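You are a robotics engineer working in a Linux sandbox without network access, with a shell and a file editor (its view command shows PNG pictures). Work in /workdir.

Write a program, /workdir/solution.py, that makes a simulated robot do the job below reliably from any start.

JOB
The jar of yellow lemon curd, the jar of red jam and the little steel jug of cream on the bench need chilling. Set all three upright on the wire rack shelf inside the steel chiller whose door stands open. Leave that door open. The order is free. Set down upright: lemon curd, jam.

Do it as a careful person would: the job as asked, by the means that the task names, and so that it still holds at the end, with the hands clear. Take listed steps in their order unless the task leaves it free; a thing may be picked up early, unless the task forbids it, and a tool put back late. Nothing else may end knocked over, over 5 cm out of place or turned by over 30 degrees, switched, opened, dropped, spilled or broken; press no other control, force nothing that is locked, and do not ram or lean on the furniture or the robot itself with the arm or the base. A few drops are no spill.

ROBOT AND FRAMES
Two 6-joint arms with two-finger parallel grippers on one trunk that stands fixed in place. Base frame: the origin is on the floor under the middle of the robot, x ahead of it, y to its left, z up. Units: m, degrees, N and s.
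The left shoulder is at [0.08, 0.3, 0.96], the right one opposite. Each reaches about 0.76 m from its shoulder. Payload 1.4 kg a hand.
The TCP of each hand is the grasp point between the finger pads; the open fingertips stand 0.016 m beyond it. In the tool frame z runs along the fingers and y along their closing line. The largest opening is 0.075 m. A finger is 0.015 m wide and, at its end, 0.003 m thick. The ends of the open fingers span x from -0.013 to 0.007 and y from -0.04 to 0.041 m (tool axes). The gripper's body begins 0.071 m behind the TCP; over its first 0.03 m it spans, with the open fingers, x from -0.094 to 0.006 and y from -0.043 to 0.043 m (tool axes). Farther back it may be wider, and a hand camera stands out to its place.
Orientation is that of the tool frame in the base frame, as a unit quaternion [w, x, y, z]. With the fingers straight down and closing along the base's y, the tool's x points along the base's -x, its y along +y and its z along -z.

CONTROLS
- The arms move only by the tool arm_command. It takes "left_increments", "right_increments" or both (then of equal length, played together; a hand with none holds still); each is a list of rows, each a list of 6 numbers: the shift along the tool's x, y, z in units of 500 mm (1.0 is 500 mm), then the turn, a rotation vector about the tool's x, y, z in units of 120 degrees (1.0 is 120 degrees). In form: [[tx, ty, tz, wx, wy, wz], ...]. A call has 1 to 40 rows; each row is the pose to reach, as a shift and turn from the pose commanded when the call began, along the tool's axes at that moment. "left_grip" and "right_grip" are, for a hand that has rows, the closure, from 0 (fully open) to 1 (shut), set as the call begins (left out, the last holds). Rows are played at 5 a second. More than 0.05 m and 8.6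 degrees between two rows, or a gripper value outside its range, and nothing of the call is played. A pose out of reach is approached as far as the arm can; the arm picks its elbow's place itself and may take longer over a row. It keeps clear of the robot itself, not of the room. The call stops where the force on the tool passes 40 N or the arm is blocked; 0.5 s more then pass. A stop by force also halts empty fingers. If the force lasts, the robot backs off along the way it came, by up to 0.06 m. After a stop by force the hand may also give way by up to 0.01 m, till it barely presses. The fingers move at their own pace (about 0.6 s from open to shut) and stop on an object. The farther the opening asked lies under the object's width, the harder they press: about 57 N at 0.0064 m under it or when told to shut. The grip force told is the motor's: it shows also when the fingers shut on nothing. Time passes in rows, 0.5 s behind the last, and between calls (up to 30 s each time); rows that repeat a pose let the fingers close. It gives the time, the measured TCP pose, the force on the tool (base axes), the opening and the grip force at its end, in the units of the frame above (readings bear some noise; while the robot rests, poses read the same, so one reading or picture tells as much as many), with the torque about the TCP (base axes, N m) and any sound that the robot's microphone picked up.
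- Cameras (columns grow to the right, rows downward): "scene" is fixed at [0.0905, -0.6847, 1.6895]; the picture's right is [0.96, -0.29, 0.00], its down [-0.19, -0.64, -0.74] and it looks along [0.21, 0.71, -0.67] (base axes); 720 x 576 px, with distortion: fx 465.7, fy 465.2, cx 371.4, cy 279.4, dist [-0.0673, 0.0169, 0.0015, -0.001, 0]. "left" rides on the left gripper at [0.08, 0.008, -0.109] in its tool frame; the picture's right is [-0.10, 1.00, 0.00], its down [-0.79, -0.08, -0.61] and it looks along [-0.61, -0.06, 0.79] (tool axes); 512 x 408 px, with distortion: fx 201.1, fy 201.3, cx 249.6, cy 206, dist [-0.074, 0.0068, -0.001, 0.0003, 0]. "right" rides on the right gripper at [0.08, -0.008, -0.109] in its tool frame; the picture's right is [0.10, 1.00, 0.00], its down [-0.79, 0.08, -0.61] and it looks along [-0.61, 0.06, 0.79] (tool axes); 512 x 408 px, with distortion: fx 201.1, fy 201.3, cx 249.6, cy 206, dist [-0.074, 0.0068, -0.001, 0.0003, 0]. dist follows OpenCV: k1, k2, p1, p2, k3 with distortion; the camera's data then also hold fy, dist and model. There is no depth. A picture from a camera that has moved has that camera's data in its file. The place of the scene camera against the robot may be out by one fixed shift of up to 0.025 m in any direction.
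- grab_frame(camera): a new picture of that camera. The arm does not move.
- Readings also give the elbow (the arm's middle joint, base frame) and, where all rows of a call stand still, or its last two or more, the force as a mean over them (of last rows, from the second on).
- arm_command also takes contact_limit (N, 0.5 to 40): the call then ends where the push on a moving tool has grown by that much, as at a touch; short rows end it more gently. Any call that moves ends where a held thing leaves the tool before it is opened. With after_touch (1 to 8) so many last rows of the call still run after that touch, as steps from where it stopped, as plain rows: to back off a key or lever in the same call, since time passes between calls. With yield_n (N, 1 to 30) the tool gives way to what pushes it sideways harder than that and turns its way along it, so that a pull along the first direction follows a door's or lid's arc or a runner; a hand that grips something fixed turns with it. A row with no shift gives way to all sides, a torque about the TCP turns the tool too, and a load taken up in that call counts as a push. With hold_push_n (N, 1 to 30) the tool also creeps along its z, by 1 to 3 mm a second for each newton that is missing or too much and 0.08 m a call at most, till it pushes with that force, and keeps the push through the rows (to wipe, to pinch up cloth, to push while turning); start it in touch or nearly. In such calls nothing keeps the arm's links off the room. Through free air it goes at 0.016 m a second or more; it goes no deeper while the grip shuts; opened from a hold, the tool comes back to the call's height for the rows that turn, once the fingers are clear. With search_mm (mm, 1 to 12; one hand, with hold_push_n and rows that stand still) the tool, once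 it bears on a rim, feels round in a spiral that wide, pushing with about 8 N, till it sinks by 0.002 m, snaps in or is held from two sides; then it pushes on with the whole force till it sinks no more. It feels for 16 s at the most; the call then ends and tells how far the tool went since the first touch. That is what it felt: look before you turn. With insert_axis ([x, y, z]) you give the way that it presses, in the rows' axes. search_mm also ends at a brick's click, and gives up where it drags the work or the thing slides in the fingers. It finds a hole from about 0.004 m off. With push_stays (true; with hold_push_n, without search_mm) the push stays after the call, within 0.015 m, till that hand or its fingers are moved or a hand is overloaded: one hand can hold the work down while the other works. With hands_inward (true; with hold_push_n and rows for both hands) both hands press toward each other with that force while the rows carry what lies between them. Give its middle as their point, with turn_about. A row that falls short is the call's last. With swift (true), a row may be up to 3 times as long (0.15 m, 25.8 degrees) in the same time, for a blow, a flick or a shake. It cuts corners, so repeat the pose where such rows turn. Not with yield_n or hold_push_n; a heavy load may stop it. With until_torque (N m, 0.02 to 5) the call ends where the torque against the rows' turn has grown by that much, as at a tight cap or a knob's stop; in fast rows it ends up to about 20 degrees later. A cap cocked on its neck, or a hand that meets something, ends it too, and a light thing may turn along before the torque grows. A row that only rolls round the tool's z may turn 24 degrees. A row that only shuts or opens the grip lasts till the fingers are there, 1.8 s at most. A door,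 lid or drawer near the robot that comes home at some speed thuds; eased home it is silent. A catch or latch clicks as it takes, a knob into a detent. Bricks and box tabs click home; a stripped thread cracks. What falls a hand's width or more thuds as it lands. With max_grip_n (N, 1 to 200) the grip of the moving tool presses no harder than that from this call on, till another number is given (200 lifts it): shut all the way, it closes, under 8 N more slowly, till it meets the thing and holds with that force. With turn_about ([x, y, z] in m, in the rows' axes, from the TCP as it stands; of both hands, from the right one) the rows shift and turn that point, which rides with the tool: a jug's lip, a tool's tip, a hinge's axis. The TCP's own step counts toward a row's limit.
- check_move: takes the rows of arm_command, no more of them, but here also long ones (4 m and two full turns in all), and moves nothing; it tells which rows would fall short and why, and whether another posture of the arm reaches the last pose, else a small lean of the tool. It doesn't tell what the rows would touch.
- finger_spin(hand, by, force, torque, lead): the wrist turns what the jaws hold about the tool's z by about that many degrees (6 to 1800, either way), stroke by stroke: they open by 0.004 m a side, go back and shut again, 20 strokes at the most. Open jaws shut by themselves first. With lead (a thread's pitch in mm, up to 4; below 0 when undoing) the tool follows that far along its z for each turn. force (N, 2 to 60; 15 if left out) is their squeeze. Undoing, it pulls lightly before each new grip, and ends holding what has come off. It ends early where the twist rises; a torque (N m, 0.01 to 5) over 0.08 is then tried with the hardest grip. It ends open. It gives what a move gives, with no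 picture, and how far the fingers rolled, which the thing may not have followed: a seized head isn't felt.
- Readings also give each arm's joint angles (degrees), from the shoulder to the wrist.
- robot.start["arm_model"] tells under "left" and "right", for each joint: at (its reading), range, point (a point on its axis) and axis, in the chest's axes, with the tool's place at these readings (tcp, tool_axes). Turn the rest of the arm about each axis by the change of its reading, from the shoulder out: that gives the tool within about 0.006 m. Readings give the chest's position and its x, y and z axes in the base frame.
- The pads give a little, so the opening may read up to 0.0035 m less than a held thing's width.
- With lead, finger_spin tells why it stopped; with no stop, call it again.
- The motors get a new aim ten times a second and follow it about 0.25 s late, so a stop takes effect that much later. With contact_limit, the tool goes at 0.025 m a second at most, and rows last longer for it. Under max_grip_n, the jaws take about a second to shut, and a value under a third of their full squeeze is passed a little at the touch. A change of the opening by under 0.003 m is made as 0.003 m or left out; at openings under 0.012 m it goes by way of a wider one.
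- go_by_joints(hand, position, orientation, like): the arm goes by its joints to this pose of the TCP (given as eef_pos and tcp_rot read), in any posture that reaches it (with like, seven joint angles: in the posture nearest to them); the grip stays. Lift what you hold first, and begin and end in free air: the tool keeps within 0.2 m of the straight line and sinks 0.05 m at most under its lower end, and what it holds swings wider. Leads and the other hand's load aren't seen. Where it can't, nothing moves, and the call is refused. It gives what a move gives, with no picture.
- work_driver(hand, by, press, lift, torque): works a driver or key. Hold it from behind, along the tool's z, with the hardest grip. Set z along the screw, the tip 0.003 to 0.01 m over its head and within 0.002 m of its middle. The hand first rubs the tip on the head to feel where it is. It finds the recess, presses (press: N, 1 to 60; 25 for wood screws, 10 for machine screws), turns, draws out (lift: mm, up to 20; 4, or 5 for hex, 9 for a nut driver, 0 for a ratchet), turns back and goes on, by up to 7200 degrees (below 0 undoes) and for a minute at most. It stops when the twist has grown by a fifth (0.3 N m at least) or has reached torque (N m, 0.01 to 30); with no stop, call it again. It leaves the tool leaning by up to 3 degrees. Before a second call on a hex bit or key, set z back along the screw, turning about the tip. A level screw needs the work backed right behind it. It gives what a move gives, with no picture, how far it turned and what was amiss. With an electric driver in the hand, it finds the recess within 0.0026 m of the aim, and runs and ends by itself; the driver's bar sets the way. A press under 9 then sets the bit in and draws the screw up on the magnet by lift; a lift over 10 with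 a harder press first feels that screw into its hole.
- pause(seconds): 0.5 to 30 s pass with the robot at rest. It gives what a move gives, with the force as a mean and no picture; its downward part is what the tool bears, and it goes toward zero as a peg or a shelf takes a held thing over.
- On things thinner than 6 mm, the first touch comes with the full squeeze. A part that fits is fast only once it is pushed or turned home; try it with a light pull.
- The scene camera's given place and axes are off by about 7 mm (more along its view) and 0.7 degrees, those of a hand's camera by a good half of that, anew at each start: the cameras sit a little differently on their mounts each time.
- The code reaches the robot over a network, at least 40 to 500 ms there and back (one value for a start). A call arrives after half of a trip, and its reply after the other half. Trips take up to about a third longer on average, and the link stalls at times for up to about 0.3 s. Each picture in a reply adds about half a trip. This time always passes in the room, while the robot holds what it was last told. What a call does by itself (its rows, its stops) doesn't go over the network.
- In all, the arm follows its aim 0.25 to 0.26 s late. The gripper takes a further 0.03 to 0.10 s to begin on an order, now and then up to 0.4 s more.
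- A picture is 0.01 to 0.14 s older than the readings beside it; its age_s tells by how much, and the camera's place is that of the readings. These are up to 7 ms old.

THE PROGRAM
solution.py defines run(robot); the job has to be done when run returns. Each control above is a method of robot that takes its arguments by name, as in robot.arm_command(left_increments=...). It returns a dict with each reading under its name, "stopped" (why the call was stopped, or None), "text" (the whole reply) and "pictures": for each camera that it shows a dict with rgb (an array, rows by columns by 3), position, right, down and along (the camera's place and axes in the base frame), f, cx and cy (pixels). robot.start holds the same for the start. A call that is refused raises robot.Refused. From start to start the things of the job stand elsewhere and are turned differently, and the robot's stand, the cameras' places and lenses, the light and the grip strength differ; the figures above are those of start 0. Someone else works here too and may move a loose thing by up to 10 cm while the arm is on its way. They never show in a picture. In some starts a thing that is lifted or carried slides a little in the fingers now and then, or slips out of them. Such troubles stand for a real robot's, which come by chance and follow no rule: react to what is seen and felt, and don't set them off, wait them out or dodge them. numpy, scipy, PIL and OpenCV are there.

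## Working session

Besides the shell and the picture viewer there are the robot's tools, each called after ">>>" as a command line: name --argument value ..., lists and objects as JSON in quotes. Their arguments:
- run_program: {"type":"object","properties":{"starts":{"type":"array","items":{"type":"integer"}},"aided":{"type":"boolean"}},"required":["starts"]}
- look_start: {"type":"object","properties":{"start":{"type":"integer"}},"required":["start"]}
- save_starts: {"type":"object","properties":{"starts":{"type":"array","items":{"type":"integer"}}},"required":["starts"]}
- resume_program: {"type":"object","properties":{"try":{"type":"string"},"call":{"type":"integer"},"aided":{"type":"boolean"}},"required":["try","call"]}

Start 0 reads:
time_s: 0.0
left_eef_pos: [0.306, 0.3, 1.0331]
left_tcp_rot: [0.002, 0.004, 1.0, 0.003]
left_contact_force: [-0.3, 0.3, 0.4]
left_wrist_torque: [0.01, 0.01, -0.07]
left_gripper_width: 0.0751
left_grip_force: 0.0
left_joint angles: [0.2, 4.8, 0.0, 87.4, 87.6, 90.3, -0.3]
left_elbow: [0.1019, 0.2999, 1.223]
right_eef_pos: [0.2368, -0.4639, 1.0349]
right_tcp_rot: [-0.001, 0.002, 1.0, -0.007]
right_contact_force: [-0.2, 0.7, -1.3]
right_wrist_torque: [-0.01, 0.01, -0.02]
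right_gripper_width: 0.0751
right_grip_force: 0.1
right_joint angles: [-36.2, 1.3, 0.0, 90.8, 87.5, 90.7, -35.9]
right_elbow: [0.0809, -0.3151, 1.224]
chest position: [-0.0, -0.0, 0.9601]
chest axes: [[1.0, 0.0, 0.0], [0.0, 1.0, 0.0], [0.0, 0.0, 1.0]]
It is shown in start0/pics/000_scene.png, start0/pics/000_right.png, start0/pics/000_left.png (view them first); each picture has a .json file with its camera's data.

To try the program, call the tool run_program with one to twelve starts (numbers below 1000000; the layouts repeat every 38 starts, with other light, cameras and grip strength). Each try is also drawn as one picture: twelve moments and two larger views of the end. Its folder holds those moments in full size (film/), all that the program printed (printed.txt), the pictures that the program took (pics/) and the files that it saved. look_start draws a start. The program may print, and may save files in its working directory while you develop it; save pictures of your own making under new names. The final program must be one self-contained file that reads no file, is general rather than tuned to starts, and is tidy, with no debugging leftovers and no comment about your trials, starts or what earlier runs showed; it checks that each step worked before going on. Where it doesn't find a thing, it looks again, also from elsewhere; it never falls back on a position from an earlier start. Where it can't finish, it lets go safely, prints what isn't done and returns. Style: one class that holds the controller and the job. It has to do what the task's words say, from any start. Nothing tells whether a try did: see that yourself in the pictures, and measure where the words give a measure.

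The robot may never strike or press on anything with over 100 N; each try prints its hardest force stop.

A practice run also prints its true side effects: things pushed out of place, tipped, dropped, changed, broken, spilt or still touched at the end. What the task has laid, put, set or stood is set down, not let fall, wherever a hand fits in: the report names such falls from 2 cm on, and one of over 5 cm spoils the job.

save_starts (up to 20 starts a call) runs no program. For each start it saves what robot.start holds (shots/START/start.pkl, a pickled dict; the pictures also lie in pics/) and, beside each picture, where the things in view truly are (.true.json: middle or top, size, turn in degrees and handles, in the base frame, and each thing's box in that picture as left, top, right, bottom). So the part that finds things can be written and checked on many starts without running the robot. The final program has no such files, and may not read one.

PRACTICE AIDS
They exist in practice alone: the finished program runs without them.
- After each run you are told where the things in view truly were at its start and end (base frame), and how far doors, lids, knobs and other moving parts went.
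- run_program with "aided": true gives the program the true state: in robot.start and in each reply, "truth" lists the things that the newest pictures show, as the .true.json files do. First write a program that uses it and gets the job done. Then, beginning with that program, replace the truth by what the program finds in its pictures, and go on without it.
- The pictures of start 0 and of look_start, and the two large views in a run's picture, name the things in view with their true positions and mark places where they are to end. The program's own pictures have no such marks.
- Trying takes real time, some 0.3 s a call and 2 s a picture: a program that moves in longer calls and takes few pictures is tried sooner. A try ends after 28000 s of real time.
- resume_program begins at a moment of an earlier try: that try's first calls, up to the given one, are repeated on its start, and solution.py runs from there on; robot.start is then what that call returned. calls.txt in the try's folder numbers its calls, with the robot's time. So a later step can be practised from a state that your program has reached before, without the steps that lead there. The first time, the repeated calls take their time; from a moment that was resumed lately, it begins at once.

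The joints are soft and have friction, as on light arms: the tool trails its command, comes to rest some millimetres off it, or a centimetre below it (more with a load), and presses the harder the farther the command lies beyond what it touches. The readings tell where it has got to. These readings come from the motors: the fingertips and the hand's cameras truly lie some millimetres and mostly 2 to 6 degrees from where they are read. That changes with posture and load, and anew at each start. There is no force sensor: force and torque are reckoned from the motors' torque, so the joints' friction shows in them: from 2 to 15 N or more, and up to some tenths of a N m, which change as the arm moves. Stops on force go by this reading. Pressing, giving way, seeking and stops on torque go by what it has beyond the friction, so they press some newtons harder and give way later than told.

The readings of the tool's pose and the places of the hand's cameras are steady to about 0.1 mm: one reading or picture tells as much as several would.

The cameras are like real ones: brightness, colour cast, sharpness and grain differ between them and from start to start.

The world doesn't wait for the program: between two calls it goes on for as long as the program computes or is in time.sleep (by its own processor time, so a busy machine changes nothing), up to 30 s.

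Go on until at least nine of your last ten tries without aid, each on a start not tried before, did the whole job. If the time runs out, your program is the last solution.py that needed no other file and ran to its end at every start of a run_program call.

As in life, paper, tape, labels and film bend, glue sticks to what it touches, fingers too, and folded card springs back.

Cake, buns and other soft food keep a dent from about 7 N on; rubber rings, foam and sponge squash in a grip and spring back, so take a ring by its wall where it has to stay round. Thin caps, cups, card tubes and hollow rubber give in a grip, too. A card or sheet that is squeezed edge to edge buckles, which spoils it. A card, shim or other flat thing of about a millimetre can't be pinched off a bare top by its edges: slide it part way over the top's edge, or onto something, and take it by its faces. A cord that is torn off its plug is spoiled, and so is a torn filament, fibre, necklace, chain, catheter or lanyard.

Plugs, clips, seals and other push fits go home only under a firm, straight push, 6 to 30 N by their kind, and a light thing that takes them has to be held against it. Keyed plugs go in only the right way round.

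```bash
cd /workdir; ls -laR . | head -50; cat start0/pics/*.json; nproc; free -g; python3 -c "import cv2, scipy, numpy; print(cv2.__version__, scipy.__version__, numpy.__version__)"; pip list 2>/dev/null
```

```text
.:
total 16
drwxr-xr-x  4 agent agent 4096 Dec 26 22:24 .
drwxr-xr-x 22 root  root  4096 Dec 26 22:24 ..
drwxr-xr-x  2 agent agent 4096 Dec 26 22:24 pics
drwxr-xr-x  3 agent agent 4096 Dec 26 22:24 start0

./pics:
total 8
drwxr-xr-x 2 agent agent 4096 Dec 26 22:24 .
drwxr-xr-x 4 agent agent 4096 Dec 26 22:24 ..

./start0:
total 12
drwxr-xr-x 3 agent agent 4096 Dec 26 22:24 .
drwxr-xr-x 4 agent agent 4096 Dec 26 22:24 ..
drwxr-xr-x 2 agent agent 4096 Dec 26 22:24 pics

./start0/pics:
total 1088
drwxr-xr-x 2 agent agent   4096 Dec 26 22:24 .
drwxr-xr-x 3 agent agent   4096 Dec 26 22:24 ..
-rw-r--r-- 1 agent agent    274 Jan  1  1970 000_left.json
-rw-r--r-- 1 agent agent 262077 Jan  1  1970 000_left.png
-rw-r--r-- 1 agent agent    274 Jan  1  1970 000_right.json
-rw-r--r-- 1 agent agent 276039 Jan  1  1970 000_right.png
-rw-r--r-- 1 agent agent    274 Jan  1  1970 000_scene.json
-rw-r--r-- 1 agent agent 548972 Jan  1  1970 000_scene.png
{"position": [0.2256, 0.3076, 1.1421], "right": [0.1082, 0.9941, 0.0056], "down": [0.783, -0.0887, 0.6157], "along": [0.6126, -0.0622, -0.788], "f": 201.1, "cx": 249.6, "cy": 206.0, "fy": 201.3, "dist": [-0.074, 0.0068, -0.001, 0.0003, 0], "model": "radial", "age_s": 0.041}{"position": [0.1562, -0.4704, 1.1438], "right": [-0.0916, 0.9957, -0.014], "down": [0.788, 0.081, 0.6103], "along": [0.6088, 0.0448, -0.7921], "f": 201.1, "cx": 249.6, "cy": 206.0, "fy": 201.3, "dist": [-0.074, 0.0068, -0.001, 0.0003, 0], "model": "radial", "age_s": 0.021}{"position": [0.0905, -0.6847, 1.6895], "right": [0.9577, -0.2878, 0.0], "down": [-0.193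, -0.642, -0.742], "along": [0.2136, 0.7106, -0.6704], "f": 465.7, "cx": 371.4, "cy": 279.4, "fy": 465.2, "dist": [-0.0673, 0.0169, 0.0015, -0.001, 0], "model": "radial", "age_s": 0.036}2
               total        used        free      shared  buff/cache   available
Mem:               3           0           3           0           0           3
Swap:              0           0           0
4.12.0 1.16.1 2.3.5
```

View /workdir/start0/pics/000_scene.png

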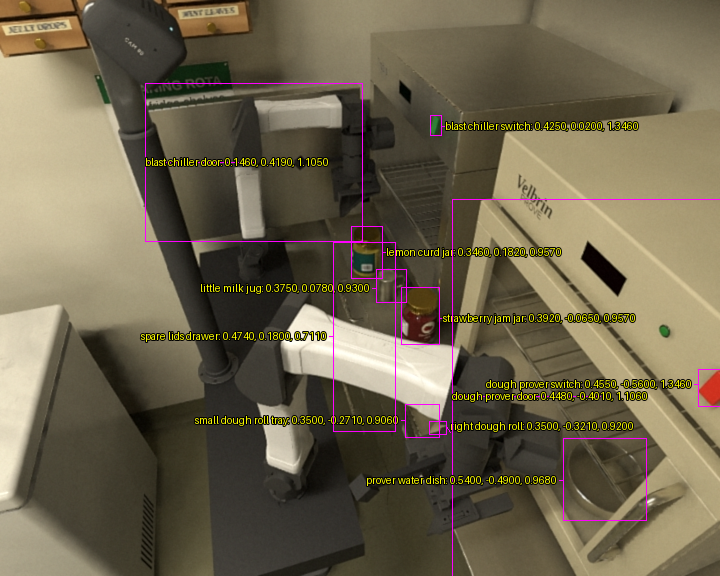

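View /workdir/start0/pics/000_right.png

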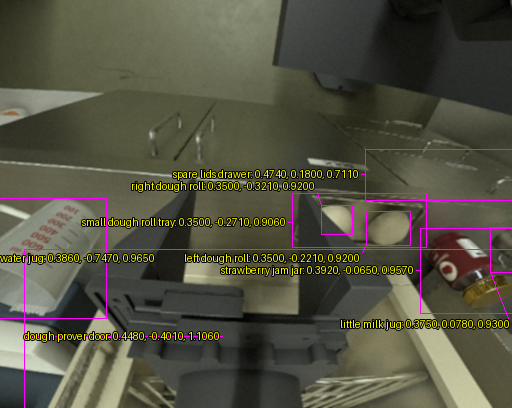

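View /workdir/start0/pics/000_left.png

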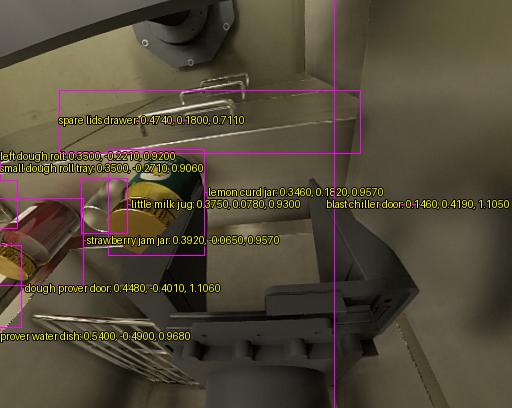

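>>> save_starts --starts '[0,1,2,3,4,5,6,7,8,9,10,11,12,13,14,15,16,17,18,19]'

```text
shots/0: start.pkl, pics/000_scene.true.json, pics/000_right.true.json, pics/000_left.true.json
shots/1: start.pkl, pics/000_scene.true.json, pics/000_right.true.json, pics/000_left.true.json
shots/2: start.pkl, pics/000_scene.true.json, pics/000_right.true.json, pics/000_left.true.json
shots/3: start.pkl, pics/000_scene.true.json, pics/000_right.true.json, pics/000_left.true.json
shots/4: start.pkl, pics/000_scene.true.json, pics/000_right.true.json, pics/000_left.true.json
shots/5: start.pkl, pics/000_scene.true.json, pics/000_right.true.json, pics/000_left.true.json
shots/6: start.pkl, pics/000_scene.true.json, pics/000_right.true.json, pics/000_left.true.json
shots/7: start.pkl, pics/000_scene.true.json, pics/000_right.true.json, pics/000_left.true.json
shots/8: start.pkl, pics/000_scene.true.json, pics/000_right.true.json, pics/000_left.true.json
shots/9: start.pkl, pics/000_scene.true.json, pics/000_right.true.json, pics/000_left.true.json
shots/10: start.pkl, pics/000_scene.true.json, pics/000_right.true.json, pics/000_left.true.json
shots/11: start.pkl, pics/000_scene.true.json, pics/000_right.true.json, pics/000_left.true.json
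shots/12: start.pkl, pics/000_scene.true.json, pics/000_right.true.json, pics/000_left.true.json
shots/13: start.pkl, pics/000_scene.true.json, pics/000_right.true.json, pics/000_left.true.json
shots/14: start.pkl, pics/000_scene.true.json, pics/000_right.true.json, pics/000_left.true.json
shots/15: start.pkl, pics/000_scene.true.json, pics/000_right.true.json, pics/000_left.true.json
shots/16: start.pkl, pics/000_scene.true.json, pics/000_right.true.json, pics/000_left.true.json
shots/17: start.pkl, pics/000_scene.true.json, pics/000_right.true.json, pics/000_left.true.json
shots/18: start.pkl, pics/000_scene.true.json, pics/000_right.true.json, pics/000_left.true.json
shots/19: start.pkl, pics/000_scene.true.json, pics/000_right.true.json, pics/000_left.true.json
```

>>> look_start --start 1

```text
time_s: 0.0
left_eef_pos: [0.3992, 0.3002, 0.8856]
left_tcp_rot: [0.004, 0.004, 1.0, 0.004]
left_contact_force: [0.7, 0.0, 0.5]
left_wrist_torque: [0.01, -0.02, 0.01]
left_gripper_width: 0.075
left_grip_force: 0.0
left_joint angles: [0.3, 26.7, 0.0, 93.1, 59.7, 90.5, -0.2]
left_elbow: [0.199, 0.2989, 1.1961]
right_eef_pos: [0.3071, -0.2979, 0.8845]
right_tcp_rot: [0.004, -0.004, 1.0, 0.003]
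right_contact_force: [-0.3, 0.6, -0.3]
right_wrist_torque: [0.02, -0.02, 0.02]
right_gripper_width: 0.075
right_grip_force: 0.0
right_joint angles: [0.3, 7.9, 0.0, 118.3, 53.3, 89.7, -0.2]
right_elbow: [0.1161, -0.3, 1.2218]
chest position: [0.0001, 0.0001, 0.9601]
chest axes: [[1.0, 0.0, 0.0], [0.0, 1.0, 0.0], [0.0, 0.0, 1.0]]
pictures: runs/002_start1/pics/000_scene.png, runs/002_start1/pics/000_right.png, runs/002_start1/pics/000_left.png
```

>>> save_starts --starts '[20,21,22,23,24,25,26,27,28,29,30,31,32,33,34,35,36,37]'

```text
shots/20: start.pkl, pics/000_scene.true.json, pics/000_right.true.json, pics/000_left.true.json
shots/21: start.pkl, pics/000_scene.true.json, pics/000_right.true.json, pics/000_left.true.json
shots/22: start.pkl, pics/000_scene.true.json, pics/000_right.true.json, pics/000_left.true.json
shots/23: start.pkl, pics/000_scene.true.json, pics/000_right.true.json, pics/000_left.true.json
shots/24: start.pkl, pics/000_scene.true.json, pics/000_right.true.json, pics/000_left.true.json
shots/25: start.pkl, pics/000_scene.true.json, pics/000_right.true.json, pics/000_left.true.json
shots/26: start.pkl, pics/000_scene.true.json, pics/000_right.true.json, pics/000_left.true.json
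shots/27: start.pkl, pics/000_scene.true.json, pics/000_right.true.json, pics/000_left.true.json
shots/28: start.pkl, pics/000_scene.true.json, pics/000_right.true.json, pics/000_left.true.json
shots/29: start.pkl, pics/000_scene.true.json, pics/000_right.true.json, pics/000_left.true.json
shots/30: start.pkl, pics/000_scene.true.json, pics/000_right.true.json, pics/000_left.true.json
shots/31: start.pkl, pics/000_scene.true.json, pics/000_right.true.json, pics/000_left.true.json
shots/32: start.pkl, pics/000_scene.true.json, pics/000_right.true.json, pics/000_left.true.json
shots/33: start.pkl, pics/000_scene.true.json, pics/000_right.true.json, pics/000_left.true.json
start 34: the simulator could not run this start; take another
shots/35: start.pkl, pics/000_scene.true.json, pics/000_right.true.json, pics/000_left.true.json
shots/36: start.pkl, pics/000_scene.true.json, pics/000_right.true.json, pics/000_left.true.json
shots/37: start.pkl, pics/000_scene.true.json, pics/000_right.true.json, pics/000_left.true.json
```

```bash
cd /workdir; ls -R shots/0 runs; cat shots/0/pics/000_scene.true.json; python3 -c "
import pickle
s=pickle.load(open('shots/0/start.pkl','rb'))
for k,v in s.items():
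    if k=='pictures':
        for c,p in v.items(): print(c,{a:(b if a!='rgb' else b.shape) for a,b in p.items()})
    else: print(k,repr(v))
"
```

```text
runs:
002_start1

runs/002_start1:
pics

runs/002_start1/pics:
000_left.json
000_left.png
000_right.json
000_right.png
000_scene.json
000_scene.png

shots/0:
pics
start.pkl

shots/0/pics:
000_left.json
000_left.png
000_left.true.json
000_right.json
000_right.png
000_right.true.json
000_scene.json
000_scene.png
000_scene.true.json
{"time_s": 0.0, "things": [{"name": "little milk jug", "centre": [0.375, 0.078, 0.93], "size": [0.073, 0.054, 0.06], "yaw": -4.0, "tilt": 0, "foot_top_z": [0.9, 0.96], "box": [376, 269, 406, 302]}, {"name": "lemon curd jar", "centre": [0.346, 0.182, 0.957], "size": [0.076, 0.076, 0.115], "yaw": -105.0, "tilt": 0, "foot_top_z": [0.9, 1.015], "box": [351, 226, 382, 278]}, {"name": "strawberry jam jar", "centre": [0.392, -0.065, 0.957], "size": [0.076, 0.076, 0.115], "yaw": 8.0, "tilt": 0, "foot_top_z": [0.9, 1.015], "box": [401, 287, 439, 344]}, {"name": "blast chiller door", "centre": [0.146, 0.419, 1.105], "handles": [[-0.063, 0.476, 1.155]], "moves": "turns", "axis": [0.0, 0.0, -1.0], "pivot": [0.393, 0.436, 0.92], "now": 90.0, "shut_open": [0.0, 100.0], "box": [145, 83, 362, 241]}, {"name": "right dough roll", "centre": [0.35, -0.321, 0.92], "size": [0.066, 0.066, 0.032], "yaw": 90.0, "tilt": 0, "foot_top_z": [0.904, 0.936], "box": [429, 421, 446, 434]}, {"name": "dough prover door", "centre": [0.448, -0.401, 1.106], "handles": [[0.398, -0.6, 1.155]], "moves": "turns", "axis": [0.0, 0.0, -1.0], "pivot": [0.438, -0.144, 0.92], "now": 0.0, "shut_open": [0.0, 100.0], "box": [452, 199, 748, 588]}, {"name": "small dough roll tray", "centre": [0.35, -0.271, 0.906], "size": [0.2, 0.09, 0.012], "yaw":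 -90.0, "tilt": 0, "foot_top_z": [0.9, 0.912], "box": [405, 404, 439, 437]}, {"name": "left dough roll", "centre": [0.35, -0.221, 0.92], "size": [0.066, 0.066, 0.032], "yaw": 90.0, "tilt": 0, "foot_top_z": [0.904, 0.936]}, {"name": "prover water dish", "centre": [0.54, -0.49, 0.968], "size": [0.12, 0.114, 0.035], "yaw": 90.0, "tilt": 0, "foot_top_z": [0.95, 0.985], "box": [563, 438, 646, 520]}, {"name": "water jug", "centre": [0.386, -0.747, 0.965], "size": [0.152, 0.103, 0.13], "yaw": -130.0, "tilt": 0, "foot_top_z": [0.9, 1.03]}, {"name": "spare lids drawer", "centre": [0.474, 0.18, 0.711], "handles": [[0.281, 0.18, 0.805]], "moves": "slides", "axis": [-1.0, 0.0, 0.0], "now": 0.0, "shut_open": [0.0, 0.42], "box": [333, 242, 395, 431]}, {"name": "dough prover switch", "centre": [0.455, -0.56, 1.346], "handles": [[0.451, -0.56, 1.345]], "moves": "turns", "axis": [0.0, -1.0, 0.0], "pivot": [0.458, -0.56, 1.345], "now": 0.0, "shut_open": [0.0, 24.0], "box": [698, 369, 737, 406]}, {"name": "blast chiller switch", "centre": [0.425, 0.02, 1.346], "handles": [[0.421, 0.02, 1.345]], "moves": "turns", "axis": [0.0, -1.0, 0.0], "pivot": [0.428, 0.02, 1.345], "now": 0.0, "shut_open": [0.0, 24.0], "box": [430, 115, 441, 135]}]}stopped None
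text 'time_s: 0.0\nleft_eef_pos: [0.306, 0.3, 1.0331]\nleft_tcp_rot: [0.002, 0.004, 1.0, 0.003]\nleft_contact_force: [-0.3, 0.3, 0.4]\nleft_wrist_torque: [0.01, 0.01, -0.07]\nleft_gripper_width: 0.0751\nleft_grip_force: 0.0\nleft_joint angles: [0.2, 4.8, 0.0, 87.4, 87.6, 90.3, -0.3]\nleft_elbow: [0.1019, 0.2999, 1.223]\nright_eef_pos: [0.2368, -0.4639, 1.0349]\nright_tcp_rot: [-0.001, 0.002, 1.0, -0.007]\nright_contact_force: [-0.2, 0.7, -1.3]\nright_wrist_torque: [-0.01, 0.01, -0.02]\nright_gripper_width: 0.0751\nright_grip_force: 0.1\nright_joint angles: [-36.2, 1.3, 0.0, 90.8, 87.5, 90.7, -35.9]\nright_elbow: [0.0809, -0.3151, 1.224]\nchest position: [-0.0, -0.0, 0.9601]\nchest axes: [[1.0, 0.0, 0.0], [0.0, 1.0, 0.0], [0.0, 0.0, 1.0]]'
time_s 0.0
left_eef_pos [0.306, 0.3, 1.0331]
left_tcp_rot [0.002, 0.004, 1.0, 0.003]
left_contact_force [-0.3, 0.3, 0.4]
left_wrist_torque [0.01, 0.01, -0.07]
left_gripper_width 0.0751
left_grip_force 0.0
left_joint angles [0.2, 4.8, 0.0, 87.4, 87.6, 90.3, -0.3]
left_elbow [0.1019, 0.2999, 1.223]
right_eef_pos [0.2368, -0.4639, 1.0349]
right_tcp_rot [-0.001, 0.002, 1.0, -0.007]
right_contact_force [-0.2, 0.7, -1.3]
right_wrist_torque [-0.01, 0.01, -0.02]
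right_gripper_width 0.0751
right_grip_force 0.1
right_joint angles [-36.2, 1.3, 0.0, 90.8, 87.5, 90.7, -35.9]
right_elbow [0.0809, -0.3151, 1.224]
chest position [-0.0, -0.0, 0.9601]
chest axes [[1.0, 0.0, 0.0], [0.0, 1.0, 0.0], [0.0, 0.0, 1.0]]
scene {'position': array([ 0.0905, -0.6847,  1.6895]), 'right': array([ 0.9577, -0.2878,  0.    ]), 'down': array([-0.193, -0.642, -0.742]), 'along': array([ 0.2136,  0.7106, -0.6704]), 'f': 465.7, 'cx': 371.4, 'cy': 279.4, 'fy': 465.2, 'dist': array([-0.0673,  0.0169,  0.0015, -0.001 ,  0.    ]), 'model': 'radial', 'age_s': 0.036, 'rgb': (576, 720, 3)}
right {'position': array([ 0.1562, -0.4704,  1.1438]), 'right': array([-0.0916,  0.9957, -0.014 ]), 'down': array([0.788 , 0.081 , 0.6103]), 'along': array([ 0.6088,  0.0448, -0.7921]), 'f': 201.1, 'cx': 249.6, 'cy': 206.0, 'fy': 201.3, 'dist': array([-0.074 ,  0.0068, -0.001 ,  0.0003,  0.    ]), 'model': 'radial', 'age_s': 0.021, 'rgb': (408, 512, 3)}
left {'position': array([0.2256, 0.3076, 1.1421]), 'right': array([0.1082, 0.9941, 0.0056]), 'down': array([ 0.783 , -0.0887,  0.6157]), 'along': array([ 0.6126, -0.0622, -0.788 ]), 'f': 201.1, 'cx': 249.6, 'cy': 206.0, 'fy': 201.3, 'dist': array([-0.074 ,  0.0068, -0.001 ,  0.0003,  0.    ]), 'model': 'radial', 'age_s': 0.041, 'rgb': (408, 512, 3)}
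arm_model {'left': {'at': [0.25, 4.78, 0.0, 87.41, 87.6, 90.3, -0.27], 'range': [[-148.0, 173.0], [-88.0, 118.0], [0.0, 0.0], [2.0, 175.0], [-88.0, 88.0], [2.0, 178.0], [-118.0, 118.0]], 'point': [[0.06, 0.3, -0.0409], [0.08, 0.2999, 0.0], [0.08, 0.2999, 0.0], [0.102, 0.2998, 0.2631], [0.3491, 0.2987, 0.3137], [0.3889, 0.2986, 0.2398], [0.3495, 0.2989, 0.2044]], 'axis': [[0.0, 0.0, -1.0], [0.0043, 1.0, 0.0], [0.0, 0.0, 0.0], [0.0043, 1.0, 0.0], [0.0043, 1.0, 0.0], [1.0, -0.0043, 0.0037], [-0.0038, -0.0052, 1.0]], 'slides': [False, False, False, False, False, False, False], 'tcp': [0.306, 0.3, 0.0732], 'tool_axes': [[-1.0, 0.009, -0.0037], [0.009, 0.9999, 0.0052], [0.0038, 0.0052, -1.0]]}, 'right': {'at': [-36.2, 1.34, 0.0, 90.76, 87.51, 90.71, -35.95], 'range': [[-148.0, 173.0], [-88.0, 118.0], [0.0, 0.0], [2.0, 175.0], [-88.0, 88.0], [2.0, 178.0], [-118.0, 118.0]], 'point': [[0.06, -0.3, -0.0409], [0.0762, -0.3118, 0.0], [0.0762, -0.3118, 0.0], [0.0812, -0.3155, 0.2639], [0.2805, -0.4613, 0.3149], [0.3128, -0.485, 0.2411], [0.2808, -0.4622, 0.2056]], 'axis': [[0.0, 0.0, 1.0], [0.5906, 0.807, 0.0], [0.0, 0.0, 0.0], [0.5906, 0.807, 0.0], [0.5906, 0.807, 0.0], [-0.807, 0.5906, -0.0067], [-0.002, -0.0139, -0.9999]], 'slides': [False, False, False, False, False, False, False], 'tcp': [0.2366, -0.4638, 0.0747], 'tool_axes': [[-1.0, 0.0044, 0.0019], [0.0044, 0.9999, -0.0139], [-0.002, -0.0139, -0.9999]]}}
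```

View /workdir/runs/002_start1/pics/000_scene.png

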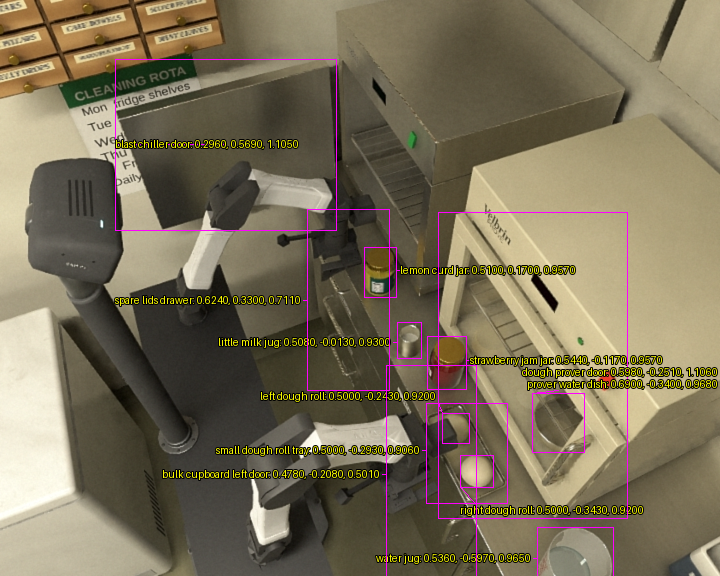

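```bash
cd /workdir; cat > tab.py <<'E'
import json,pickle,glob,os,numpy as np
def truth(s):
    d={}
    for c in ['scene','left','right']:
        for t in json.load(open(f'shots/{s}/pics/000_{c}.true.json'))['things']:
            d.setdefault(t['name'],t)
    return d
if __name__=='__main__':
  names=set()
  for s in sorted(int(x) for x in os.listdir('shots')):
    if not os.path.exists(f'shots/{s}/start.pkl'): continue
    d=truth(s); st=pickle.load(open(f'shots/{s}/start.pkl','rb'))
    names|=set(d)
    def g(n):
        t=d.get(n)
        return (t['centre'][:2],t['yaw']) if t else None
    dr=d.get('blast chiller door')
    print(s,'jug',g('little milk jug'),'curd',g('lemon curd jar'),'jam',g('strawberry jam jar'),'| door',dr and (dr['pivot'],dr['now'],dr['centre'][:2]),'sw',d.get('blast chiller switch',{}).get('pivot'))
    print('      L',st['left_eef_pos'],'R',st['right_eef_pos'],'chest',st['chest position'],'cam',st['pictures']['scene']['position'],st['pictures']['scene']['along'],st['pictures']['scene']['f'],st['pictures']['left']['f'])
  print(names)
E
python3 tab.py
```

```text
0 jug ([0.375, 0.078], -4.0) curd ([0.346, 0.182], -105.0) jam ([0.392, -0.065], 8.0) | door ([0.393, 0.436, 0.92], 90.0, [0.146, 0.419]) sw [0.428, 0.02, 1.345]
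      L [0.306, 0.3, 1.0331] R [0.2368, -0.4639, 1.0349] chest [-0.0, -0.0, 0.9601] cam [ 0.0905 -0.6847  1.6895] [ 0.2136  0.7106 -0.6704] 465.7 201.1
1 jug ([0.508, -0.013], 41.0) curd ([0.51, 0.17], 59.0) jam ([0.544, -0.117], 165.0) | door ([0.543, 0.586, 0.92], 90.0, [0.296, 0.569]) sw None
      L [0.3992, 0.3002, 0.8856] R [0.3071, -0.2979, 0.8845] chest [0.0001, 0.0001, 0.9601] cam [ 0.1432 -0.6469  2.1329] [ 0.2472  0.5537 -0.7952] 604.9 201.1
2 jug ([0.449, -0.078], -12.0) curd ([0.474, 0.06], -39.0) jam ([0.467, -0.179], 87.0) | door ([0.493, 0.436, 0.92], 90.0, [0.246, 0.419]) sw None
      L [0.3069, 0.2991, 0.885] R [0.306, -0.3003, 0.8842] chest [0.0001, 0.0, 0.9601] cam [0.0613 0.0255 1.4948] [ 0.7444  0.1762 -0.644 ] 324.0 201.1
3 jug ([0.483, 0.0], -17.0) curd ([0.502, 0.183], -21.0) jam ([0.543, -0.113], 164.0) | door ([0.543, 0.586, 0.92], 90.0, [0.296, 0.569]) sw None
      L [0.398, 0.2976, 0.8863] R [0.3969, -0.2971, 0.8852] chest [-0.0001, -0.0, 0.96] cam [ 0.2943 -0.5756  1.7059] [ 0.1567  0.6921 -0.7046] 481.1 201.1
4 jug ([0.352, 0.096], -178.0) curd ([0.365, 0.223], 59.0) jam ([0.363, -0.052], -164.0) | door ([0.393, 0.436, 0.92], 90.0, [0.146, 0.419]) sw [0.428, 0.02, 1.345]
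      L [0.3056, 0.3003, 1.0332] R [0.2376, -0.4605, 1.0337] chest [0.0001, 0.0001, 0.9602] cam [ 0.1609 -0.5162  1.8831] [ 0.1942  0.6528 -0.7322] 734.8 201.1
5 jug ([0.351, 0.058], -89.0) curd ([0.368, 0.216], 115.0) jam ([0.364, -0.062], -2.0) | door ([0.393, 0.436, 0.92], 90.0, [0.146, 0.419]) sw [0.428, 0.02, 1.345]
      L [0.3056, 0.2999, 1.0336] R [0.2367, -0.464, 1.0349] chest [0.0, -0.0, 0.9599] cam [ 0.2863 -0.6109  1.8361] [ 0.0649  0.7257 -0.6849] 734.8 201.1
6 jug ([0.495, -0.054], 99.0) curd ([0.413, 0.072], 135.0) jam ([0.417, -0.227], 165.0) | door ([0.443, 0.486, 0.92], 90.0, [0.196, 0.469]) sw None
      L [0.3065, 0.3002, 0.8848] R [0.2929, -0.3783, 0.8845] chest [0.0, 0.0001, 0.96] cam [ 0.1346 -0.6009  1.737 ] [ 0.2329  0.6377 -0.7342] 479.6 201.1
7 jug ([0.518, 0.098], -113.0) curd ([0.539, 0.218], -72.0) jam ([0.527, -0.034], 0.0) | door ([0.543, 0.586, 0.92], 90.0, [0.296, 0.569]) sw None
      L [0.3968, 0.3029, 0.885] R [0.3053, -0.3023, 0.884] chest [-0.0, 0.0001, 0.9601] cam [ 0.2162 -0.5658  1.745 ] [ 0.2761  0.759  -0.5896] 692.9 201.1
8 jug ([0.346, 0.01], 103.0) curd ([0.346, 0.146], 83.0) jam ([0.35, -0.099], -151.0) | door ([0.393, 0.436, 0.92], 90.0, [0.146, 0.419]) sw [0.428, 0.02, 1.345]
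      L [0.3062, 0.3002, 1.0327] R [0.2366, -0.4634, 1.0346] chest [0.0, -0.0, 0.96] cam [ 0.0682 -0.8053  2.0823] [ 0.1782  0.6058 -0.7754] 632.4 201.1
9 jug ([0.454, 0.147], -136.0) curd ([0.487, 0.255], 18.0) jam ([0.478, 0.032], 16.0) | door ([0.493, 0.486, 0.92], 90.0, [0.246, 0.469]) sw None
      L [0.3066, 0.3002, 0.8849] R [0.3067, -0.3018, 0.8843] chest [-0.0001, -0.0001, 0.96] cam [ 0.3177 -0.5954  1.7442] [ 0.128   0.7934 -0.5951] 734.8 201.1
10 jug ([0.467, 0.035], -34.0) curd ([0.479, 0.175], -44.0) jam ([0.437, -0.198], -82.0) | door ([0.493, 0.536, 0.92], 90.0, [0.246, 0.519]) sw None
      L [0.3068, 0.3025, 0.8854] R [0.3029, -0.3002, 0.8846] chest [-0.0001, 0.0001, 0.96] cam [ 0.5204 -0.5659  1.8098] [-0.0849  0.6581 -0.7481] 647.1 201.1
11 jug ([0.509, 0.092], -90.0) curd ([0.542, 0.329], -2.0) jam ([0.503, -0.011], -139.0) | door ([0.543, 0.586, 0.92], 90.0, [0.296, 0.569]) sw None
      L [0.3057, 0.3004, 0.8845] R [0.3049, -0.2997, 0.8839] chest [0.0, -0.0, 0.9599] cam [ 0.2783 -0.85    2.0025] [ 0.1615  0.7654 -0.6229] 734.8 201.1
12 jug ([0.521, 0.29], 96.0) curd ([0.538, 0.41], -18.0) jam ([0.526, 0.123], 114.0) | door ([0.543, 0.686, 0.92], 90.0, [0.296, 0.669]) sw None
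      L [0.1593, 0.5389, 0.8843] R [0.3946, -0.3019, 0.8844] chest [0.0, -0.0001, 0.96] cam [-0.1257  0.5539  1.7901] [ 0.6661 -0.385  -0.6388] 713.0 201.1
13 jug ([0.363, 0.048], 37.0) curd ([0.36, 0.211], -30.0) jam ([0.489, -0.101], 54.0) | door ([0.393, 0.436, 0.92], 90.0, [0.146, 0.419]) sw [0.428, 0.02, 1.345]
      L [0.3064, 0.2998, 1.0333] R [0.2366, -0.4629, 1.0344] chest [-0.0, -0.0001, 0.96] cam [0.0718 0.2928 1.9196] [ 0.3381 -0.3151 -0.8868] 658.9 201.1
14 jug ([0.536, -0.025], -86.0) curd ([0.521, 0.218], 109.0) jam ([0.512, -0.13], -25.0) | door ([0.543, 0.586, 0.92], 90.0, [0.296, 0.569]) sw None
      L [0.3051, 0.2997, 0.888] R [0.304, -0.299, 0.8844] chest [0.0, 0.0001, 0.96] cam [ 0.2215 -0.5704  1.7394] [ 0.2698  0.7373 -0.6193] 608.2 201.1
15 jug ([0.435, -0.19], 153.0) curd ([0.483, -0.057], -131.0) jam ([0.445, -0.345], 1.0) | door ([0.493, 0.436, 0.92], 90.0, [0.246, 0.419]) sw None
      L [0.3051, 0.2981, 0.886] R [0.3026, -0.3002, 0.885] chest [-0.0, 0.0, 0.9601] cam [ 0.4047 -0.5809  1.7764] [ 0.0263  0.6396 -0.7682] 488.8 201.1
16 jug ([0.508, 0.285], -78.0) curd ([0.515, 0.483], 148.0) jam ([0.514, 0.182], 3.0) | door ([0.543, 0.686, 0.92], 90.0, [0.296, 0.669]) sw None
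      L [0.3062, 0.298, 0.8852] R [0.3971, -0.3026, 0.8846] chest [0.0, -0.0001, 0.96] cam [-5.000e-04  5.301e-01  1.838e+00] [ 0.5417 -0.3368 -0.7701] 672.3 201.1
17 jug ([0.442, 0.082], -17.0) curd ([0.441, 0.194], -146.0) jam ([0.449, -0.035], -126.0) | door ([0.443, 0.686, 0.92], 90.0, [0.196, 0.669]) sw None
      L [0.3067, 0.3011, 0.8847] R [0.2928, -0.378, 0.8846] chest [0.0001, 0.0001, 0.96] cam [0.0553 0.041  1.4928] [ 0.6986  0.2827 -0.6572] 383.5 201.1
18 jug ([0.456, 0.166], -61.0) curd ([0.474, 0.289], -31.0) jam ([0.433, 0.057], 175.0) | door ([0.493, 0.536, 0.92], 90.0, [0.246, 0.519]) sw None
      L [0.3048, 0.3003, 0.8865] R [0.3052, -0.3004, 0.8838] chest [-0.0, -0.0, 0.96] cam [ 0.2463 -0.6076  1.6972] [ 0.1942  0.8193 -0.5394] 734.8 201.1
19 jug ([0.491, 0.218], 99.0) curd ([0.501, 0.367], 147.0) jam ([0.495, 0.074], 92.0) | door ([0.543, 0.586, 0.92], 90.0, [0.296, 0.569]) sw None
      L [0.3065, 0.3004, 0.8851] R [0.398, -0.3009, 0.8844] chest [-0.0001, 0.0001, 0.9601] cam [ 0.4546 -0.4415  1.8882] [ 0.0437  0.6826 -0.7295] 734.8 201.1
20 jug ([0.466, -0.146], 169.0) curd ([0.475, 0.037], 109.0) jam ([0.497, -0.267], -36.0) | door ([0.493, 0.436, 0.92], 90.0, [0.246, 0.419]) sw None
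      L [0.3066, 0.299, 0.8848] R [0.3033, -0.302, 0.8842] chest [0.0001, -0.0001, 0.9599] cam [0.049  0.0058 1.473 ] [ 0.6116  0.0371 -0.7903] 336.5 201.1
21 jug ([0.197, 0.512], 61.0) curd ([0.024, 0.684], -154.0) jam ([0.312, 0.462], -112.0) | door ([-0.101, 0.869, 0.92], 90.0, [-0.264, 0.682]) sw [0.218, 0.6, 1.345]
      L [0.0859, 0.5519, 1.0331] R [0.3977, -0.3004, 0.8842] chest [0.0, -0.0001, 0.9601] cam [-0.7381  0.1056  1.5956] [ 0.8971  0.1764 -0.4051] 556.6 201.1
22 jug ([0.482, -0.134], -144.0) curd ([0.443, 0.002], 35.0) jam ([0.465, -0.248], 140.0) | door ([0.493, 0.436, 0.92], 90.0, [0.246, 0.419]) sw None
      L [0.3055, 0.3024, 0.8849] R [0.3071, -0.3006, 0.8847] chest [-0.0002, -0.0001, 0.96] cam [0.0627 0.0147 1.4936] [ 0.7515  0.1017 -0.6519] 297.6 201.1
23 jug ([0.525, -0.084], -140.0) curd ([0.494, 0.152], -137.0) jam ([0.489, -0.195], -62.0) | door ([0.543, 0.586, 0.92], 90.0, [0.296, 0.569]) sw None
      L [0.3975, 0.3001, 0.8874] R [0.3992, -0.3024, 0.8861] chest [-0.0, -0.0003, 0.9599] cam [ 0.4216 -0.4055  1.9059] [ 0.0661  0.559  -0.8265] 526.2 201.1
24 jug ([0.442, -0.102], 125.0) curd ([0.489, 0.024], 109.0) jam ([0.446, -0.229], 58.0) | door ([0.493, 0.486, 0.92], 90.0, [0.246, 0.469]) sw None
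      L [0.3054, 0.2979, 0.8851] R [0.3061, -0.2997, 0.8848] chest [-0.0001, -0.0001, 0.96] cam [ 0.0645 -0.0136  1.4967] [ 0.7697 -0.0953 -0.6312] 368.5 201.1
25 jug ([0.472, -0.141], 13.0) curd ([0.435, 0.006], 75.0) jam ([0.493, -0.248], 157.0) | door ([0.493, 0.536, 0.92], 90.0, [0.246, 0.519]) sw None
      L [0.3059, 0.2989, 0.8845] R [0.3079, -0.3022, 0.8842] chest [0.0001, 0.0001, 0.96] cam [ 0.033  -0.3978  1.7703] [ 0.5621  0.4995 -0.6591] 612.4 201.1
26 jug ([0.482, 0.105], -136.0) curd ([0.489, 0.227], -94.0) jam ([0.438, -0.088], -69.0) | door ([0.493, 0.436, 0.92], 90.0, [0.246, 0.419]) sw None
      L [0.3065, 0.2986, 0.8848] R [0.306, -0.3002, 0.8843] chest [0.0, 0.0, 0.9598] cam [ 0.0911 -0.5845  1.6192] [ 0.3504  0.6993 -0.623 ] 471.7 201.1
27 jug ([0.454, -0.159], -86.0) curd ([0.413, -0.003], -106.0) jam ([0.416, -0.266], -168.0) | door ([0.443, 0.486, 0.92], 90.0, [0.196, 0.469]) sw None
      L [0.3062, 0.3003, 0.8847] R [0.2932, -0.3777, 0.8846] chest [-0.0, 0.0001, 0.9602] cam [-0.0323 -0.5098  1.7031] [ 0.4842  0.5525 -0.6784] 466.2 201.1
28 jug ([0.484, -0.09], 177.0) curd ([0.436, 0.037], -173.0) jam ([0.475, -0.188], -178.0) | door ([0.493, 0.536, 0.92], 90.0, [0.246, 0.519]) sw None
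      L [0.3054, 0.3023, 0.8851] R [0.3063, -0.2978, 0.8846] chest [-0.0001, -0.0001, 0.9601] cam [ 0.2429 -0.8792  1.9281] [ 0.1274  0.7633 -0.6334] 734.8 201.1
29 jug ([0.445, -0.113], 145.0) curd ([0.47, 0.088], 177.0) jam ([0.494, -0.281], -57.0) | door ([0.493, 0.436, 0.92], 90.0, [0.246, 0.419]) sw None
      L [0.3058, 0.2994, 0.8847] R [0.3062, -0.3023, 0.8839] chest [-0.0001, -0.0, 0.96] cam [ 0.1173 -0.7465  2.0183] [ 0.2554  0.5935 -0.7632] 711.3 201.1
30 jug ([0.446, -0.189], 24.0) curd ([0.435, -0.015], -169.0) jam ([0.426, -0.301], -21.0) | door ([0.443, 0.486, 0.92], 90.0, [0.196, 0.469]) sw [0.478, 0.07, 1.345]
      L [0.3061, 0.3026, 1.0335] R [0.2373, -0.4625, 1.0346] chest [-0.0, -0.0, 0.9598] cam [-0.0059 -0.4646  1.8358] [ 0.4826  0.4833 -0.7304] 632.4 201.1
31 jug ([0.522, 0.222], 19.0) curd ([0.541, 0.348], -115.0) jam ([0.53, 0.128], 90.0) | door ([0.543, 0.586, 0.92], 90.0, [0.296, 0.569]) sw None
      L [0.3969, 0.2998, 0.8853] R [0.3974, -0.3031, 0.8846] chest [0.0, 0.0, 0.9599] cam [ 0.4983 -0.4363  1.9038] [ 0.0193  0.6878 -0.7257] 734.8 201.1
32 jug ([0.538, 0.317], -109.0) curd ([0.486, 0.504], -177.0) jam ([0.481, 0.178], 91.0) | door ([0.543, 0.686, 0.92], 90.0, [0.296, 0.669]) sw None
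      L [0.1586, 0.5396, 0.8842] R [0.3977, -0.2999, 0.8839] chest [-0.0001, 0.0002, 0.9602] cam [-0.1574  0.4253  1.8314] [ 0.6003 -0.1979 -0.7749] 506.9 201.1
33 jug ([0.602, 0.156], 11.0) curd ([0.513, 0.253], 63.0) jam ([0.515, -0.001], 9.0) | door None sw None
      L [0.3056, 0.3002, 0.8843] R [0.3074, -0.3023, 0.8837] chest [-0.0, 0.0001, 0.96] cam [-0.2854  0.5613  2.1193] [ 0.5749 -0.3033 -0.76  ] 734.8 201.1
35 jug ([0.492, -0.257], 83.0) curd ([0.54, -0.041], 111.0) jam ([0.55, -0.361], -4.0) | door ([0.543, 0.436, 0.92], 90.0, [0.296, 0.419]) sw None
      L [0.3974, 0.2993, 0.8857] R [0.306, -0.3004, 0.8842] chest [0.0001, -0.0, 0.9599] cam [ 0.2138 -0.5318  1.7649] [ 0.3593  0.5326 -0.7663] 494.1 201.1
36 jug ([0.457, 0.049], -46.0) curd ([0.45, 0.237], 150.0) jam ([0.452, -0.059], -114.0) | door ([0.493, 0.436, 0.92], 90.0, [0.246, 0.419]) sw None
      L [0.3064, 0.2999, 0.8849] R [0.3073, -0.2986, 0.8851] chest [0.0001, -0.0001, 0.9601] cam [ 0.1184 -0.554   1.6742] [ 0.3048  0.6747 -0.6722] 466.2 201.1
37 jug ([0.507, -0.049], 97.0) curd ([0.478, 0.06], 37.0) jam ([0.457, -0.173], -164.0) | door ([0.493, 0.536, 0.92], 90.0, [0.246, 0.519]) sw None
      L [0.3064, 0.2995, 0.8848] R [0.3059, -0.3021, 0.8843] chest [-0.0001, -0.0, 0.96] cam [ 0.2672 -0.5383  1.7845] [ 0.1829  0.6954 -0.6949] 577.9 201.1
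{'blast chiller door', 'little milk jug', 'water jug', 'small dough roll tray', 'dough prover door', 'spare lids drawer', 'lemon curd jar', 'right dough roll', 'blast chiller shelf', 'bulk cupboard right door', 'nutmeg pot', 'prover water dish', 'left dough roll', 'blast chiller switch', 'strawberry jam jar', 'dough prover switch', 'bulk cupboard left door'}
```

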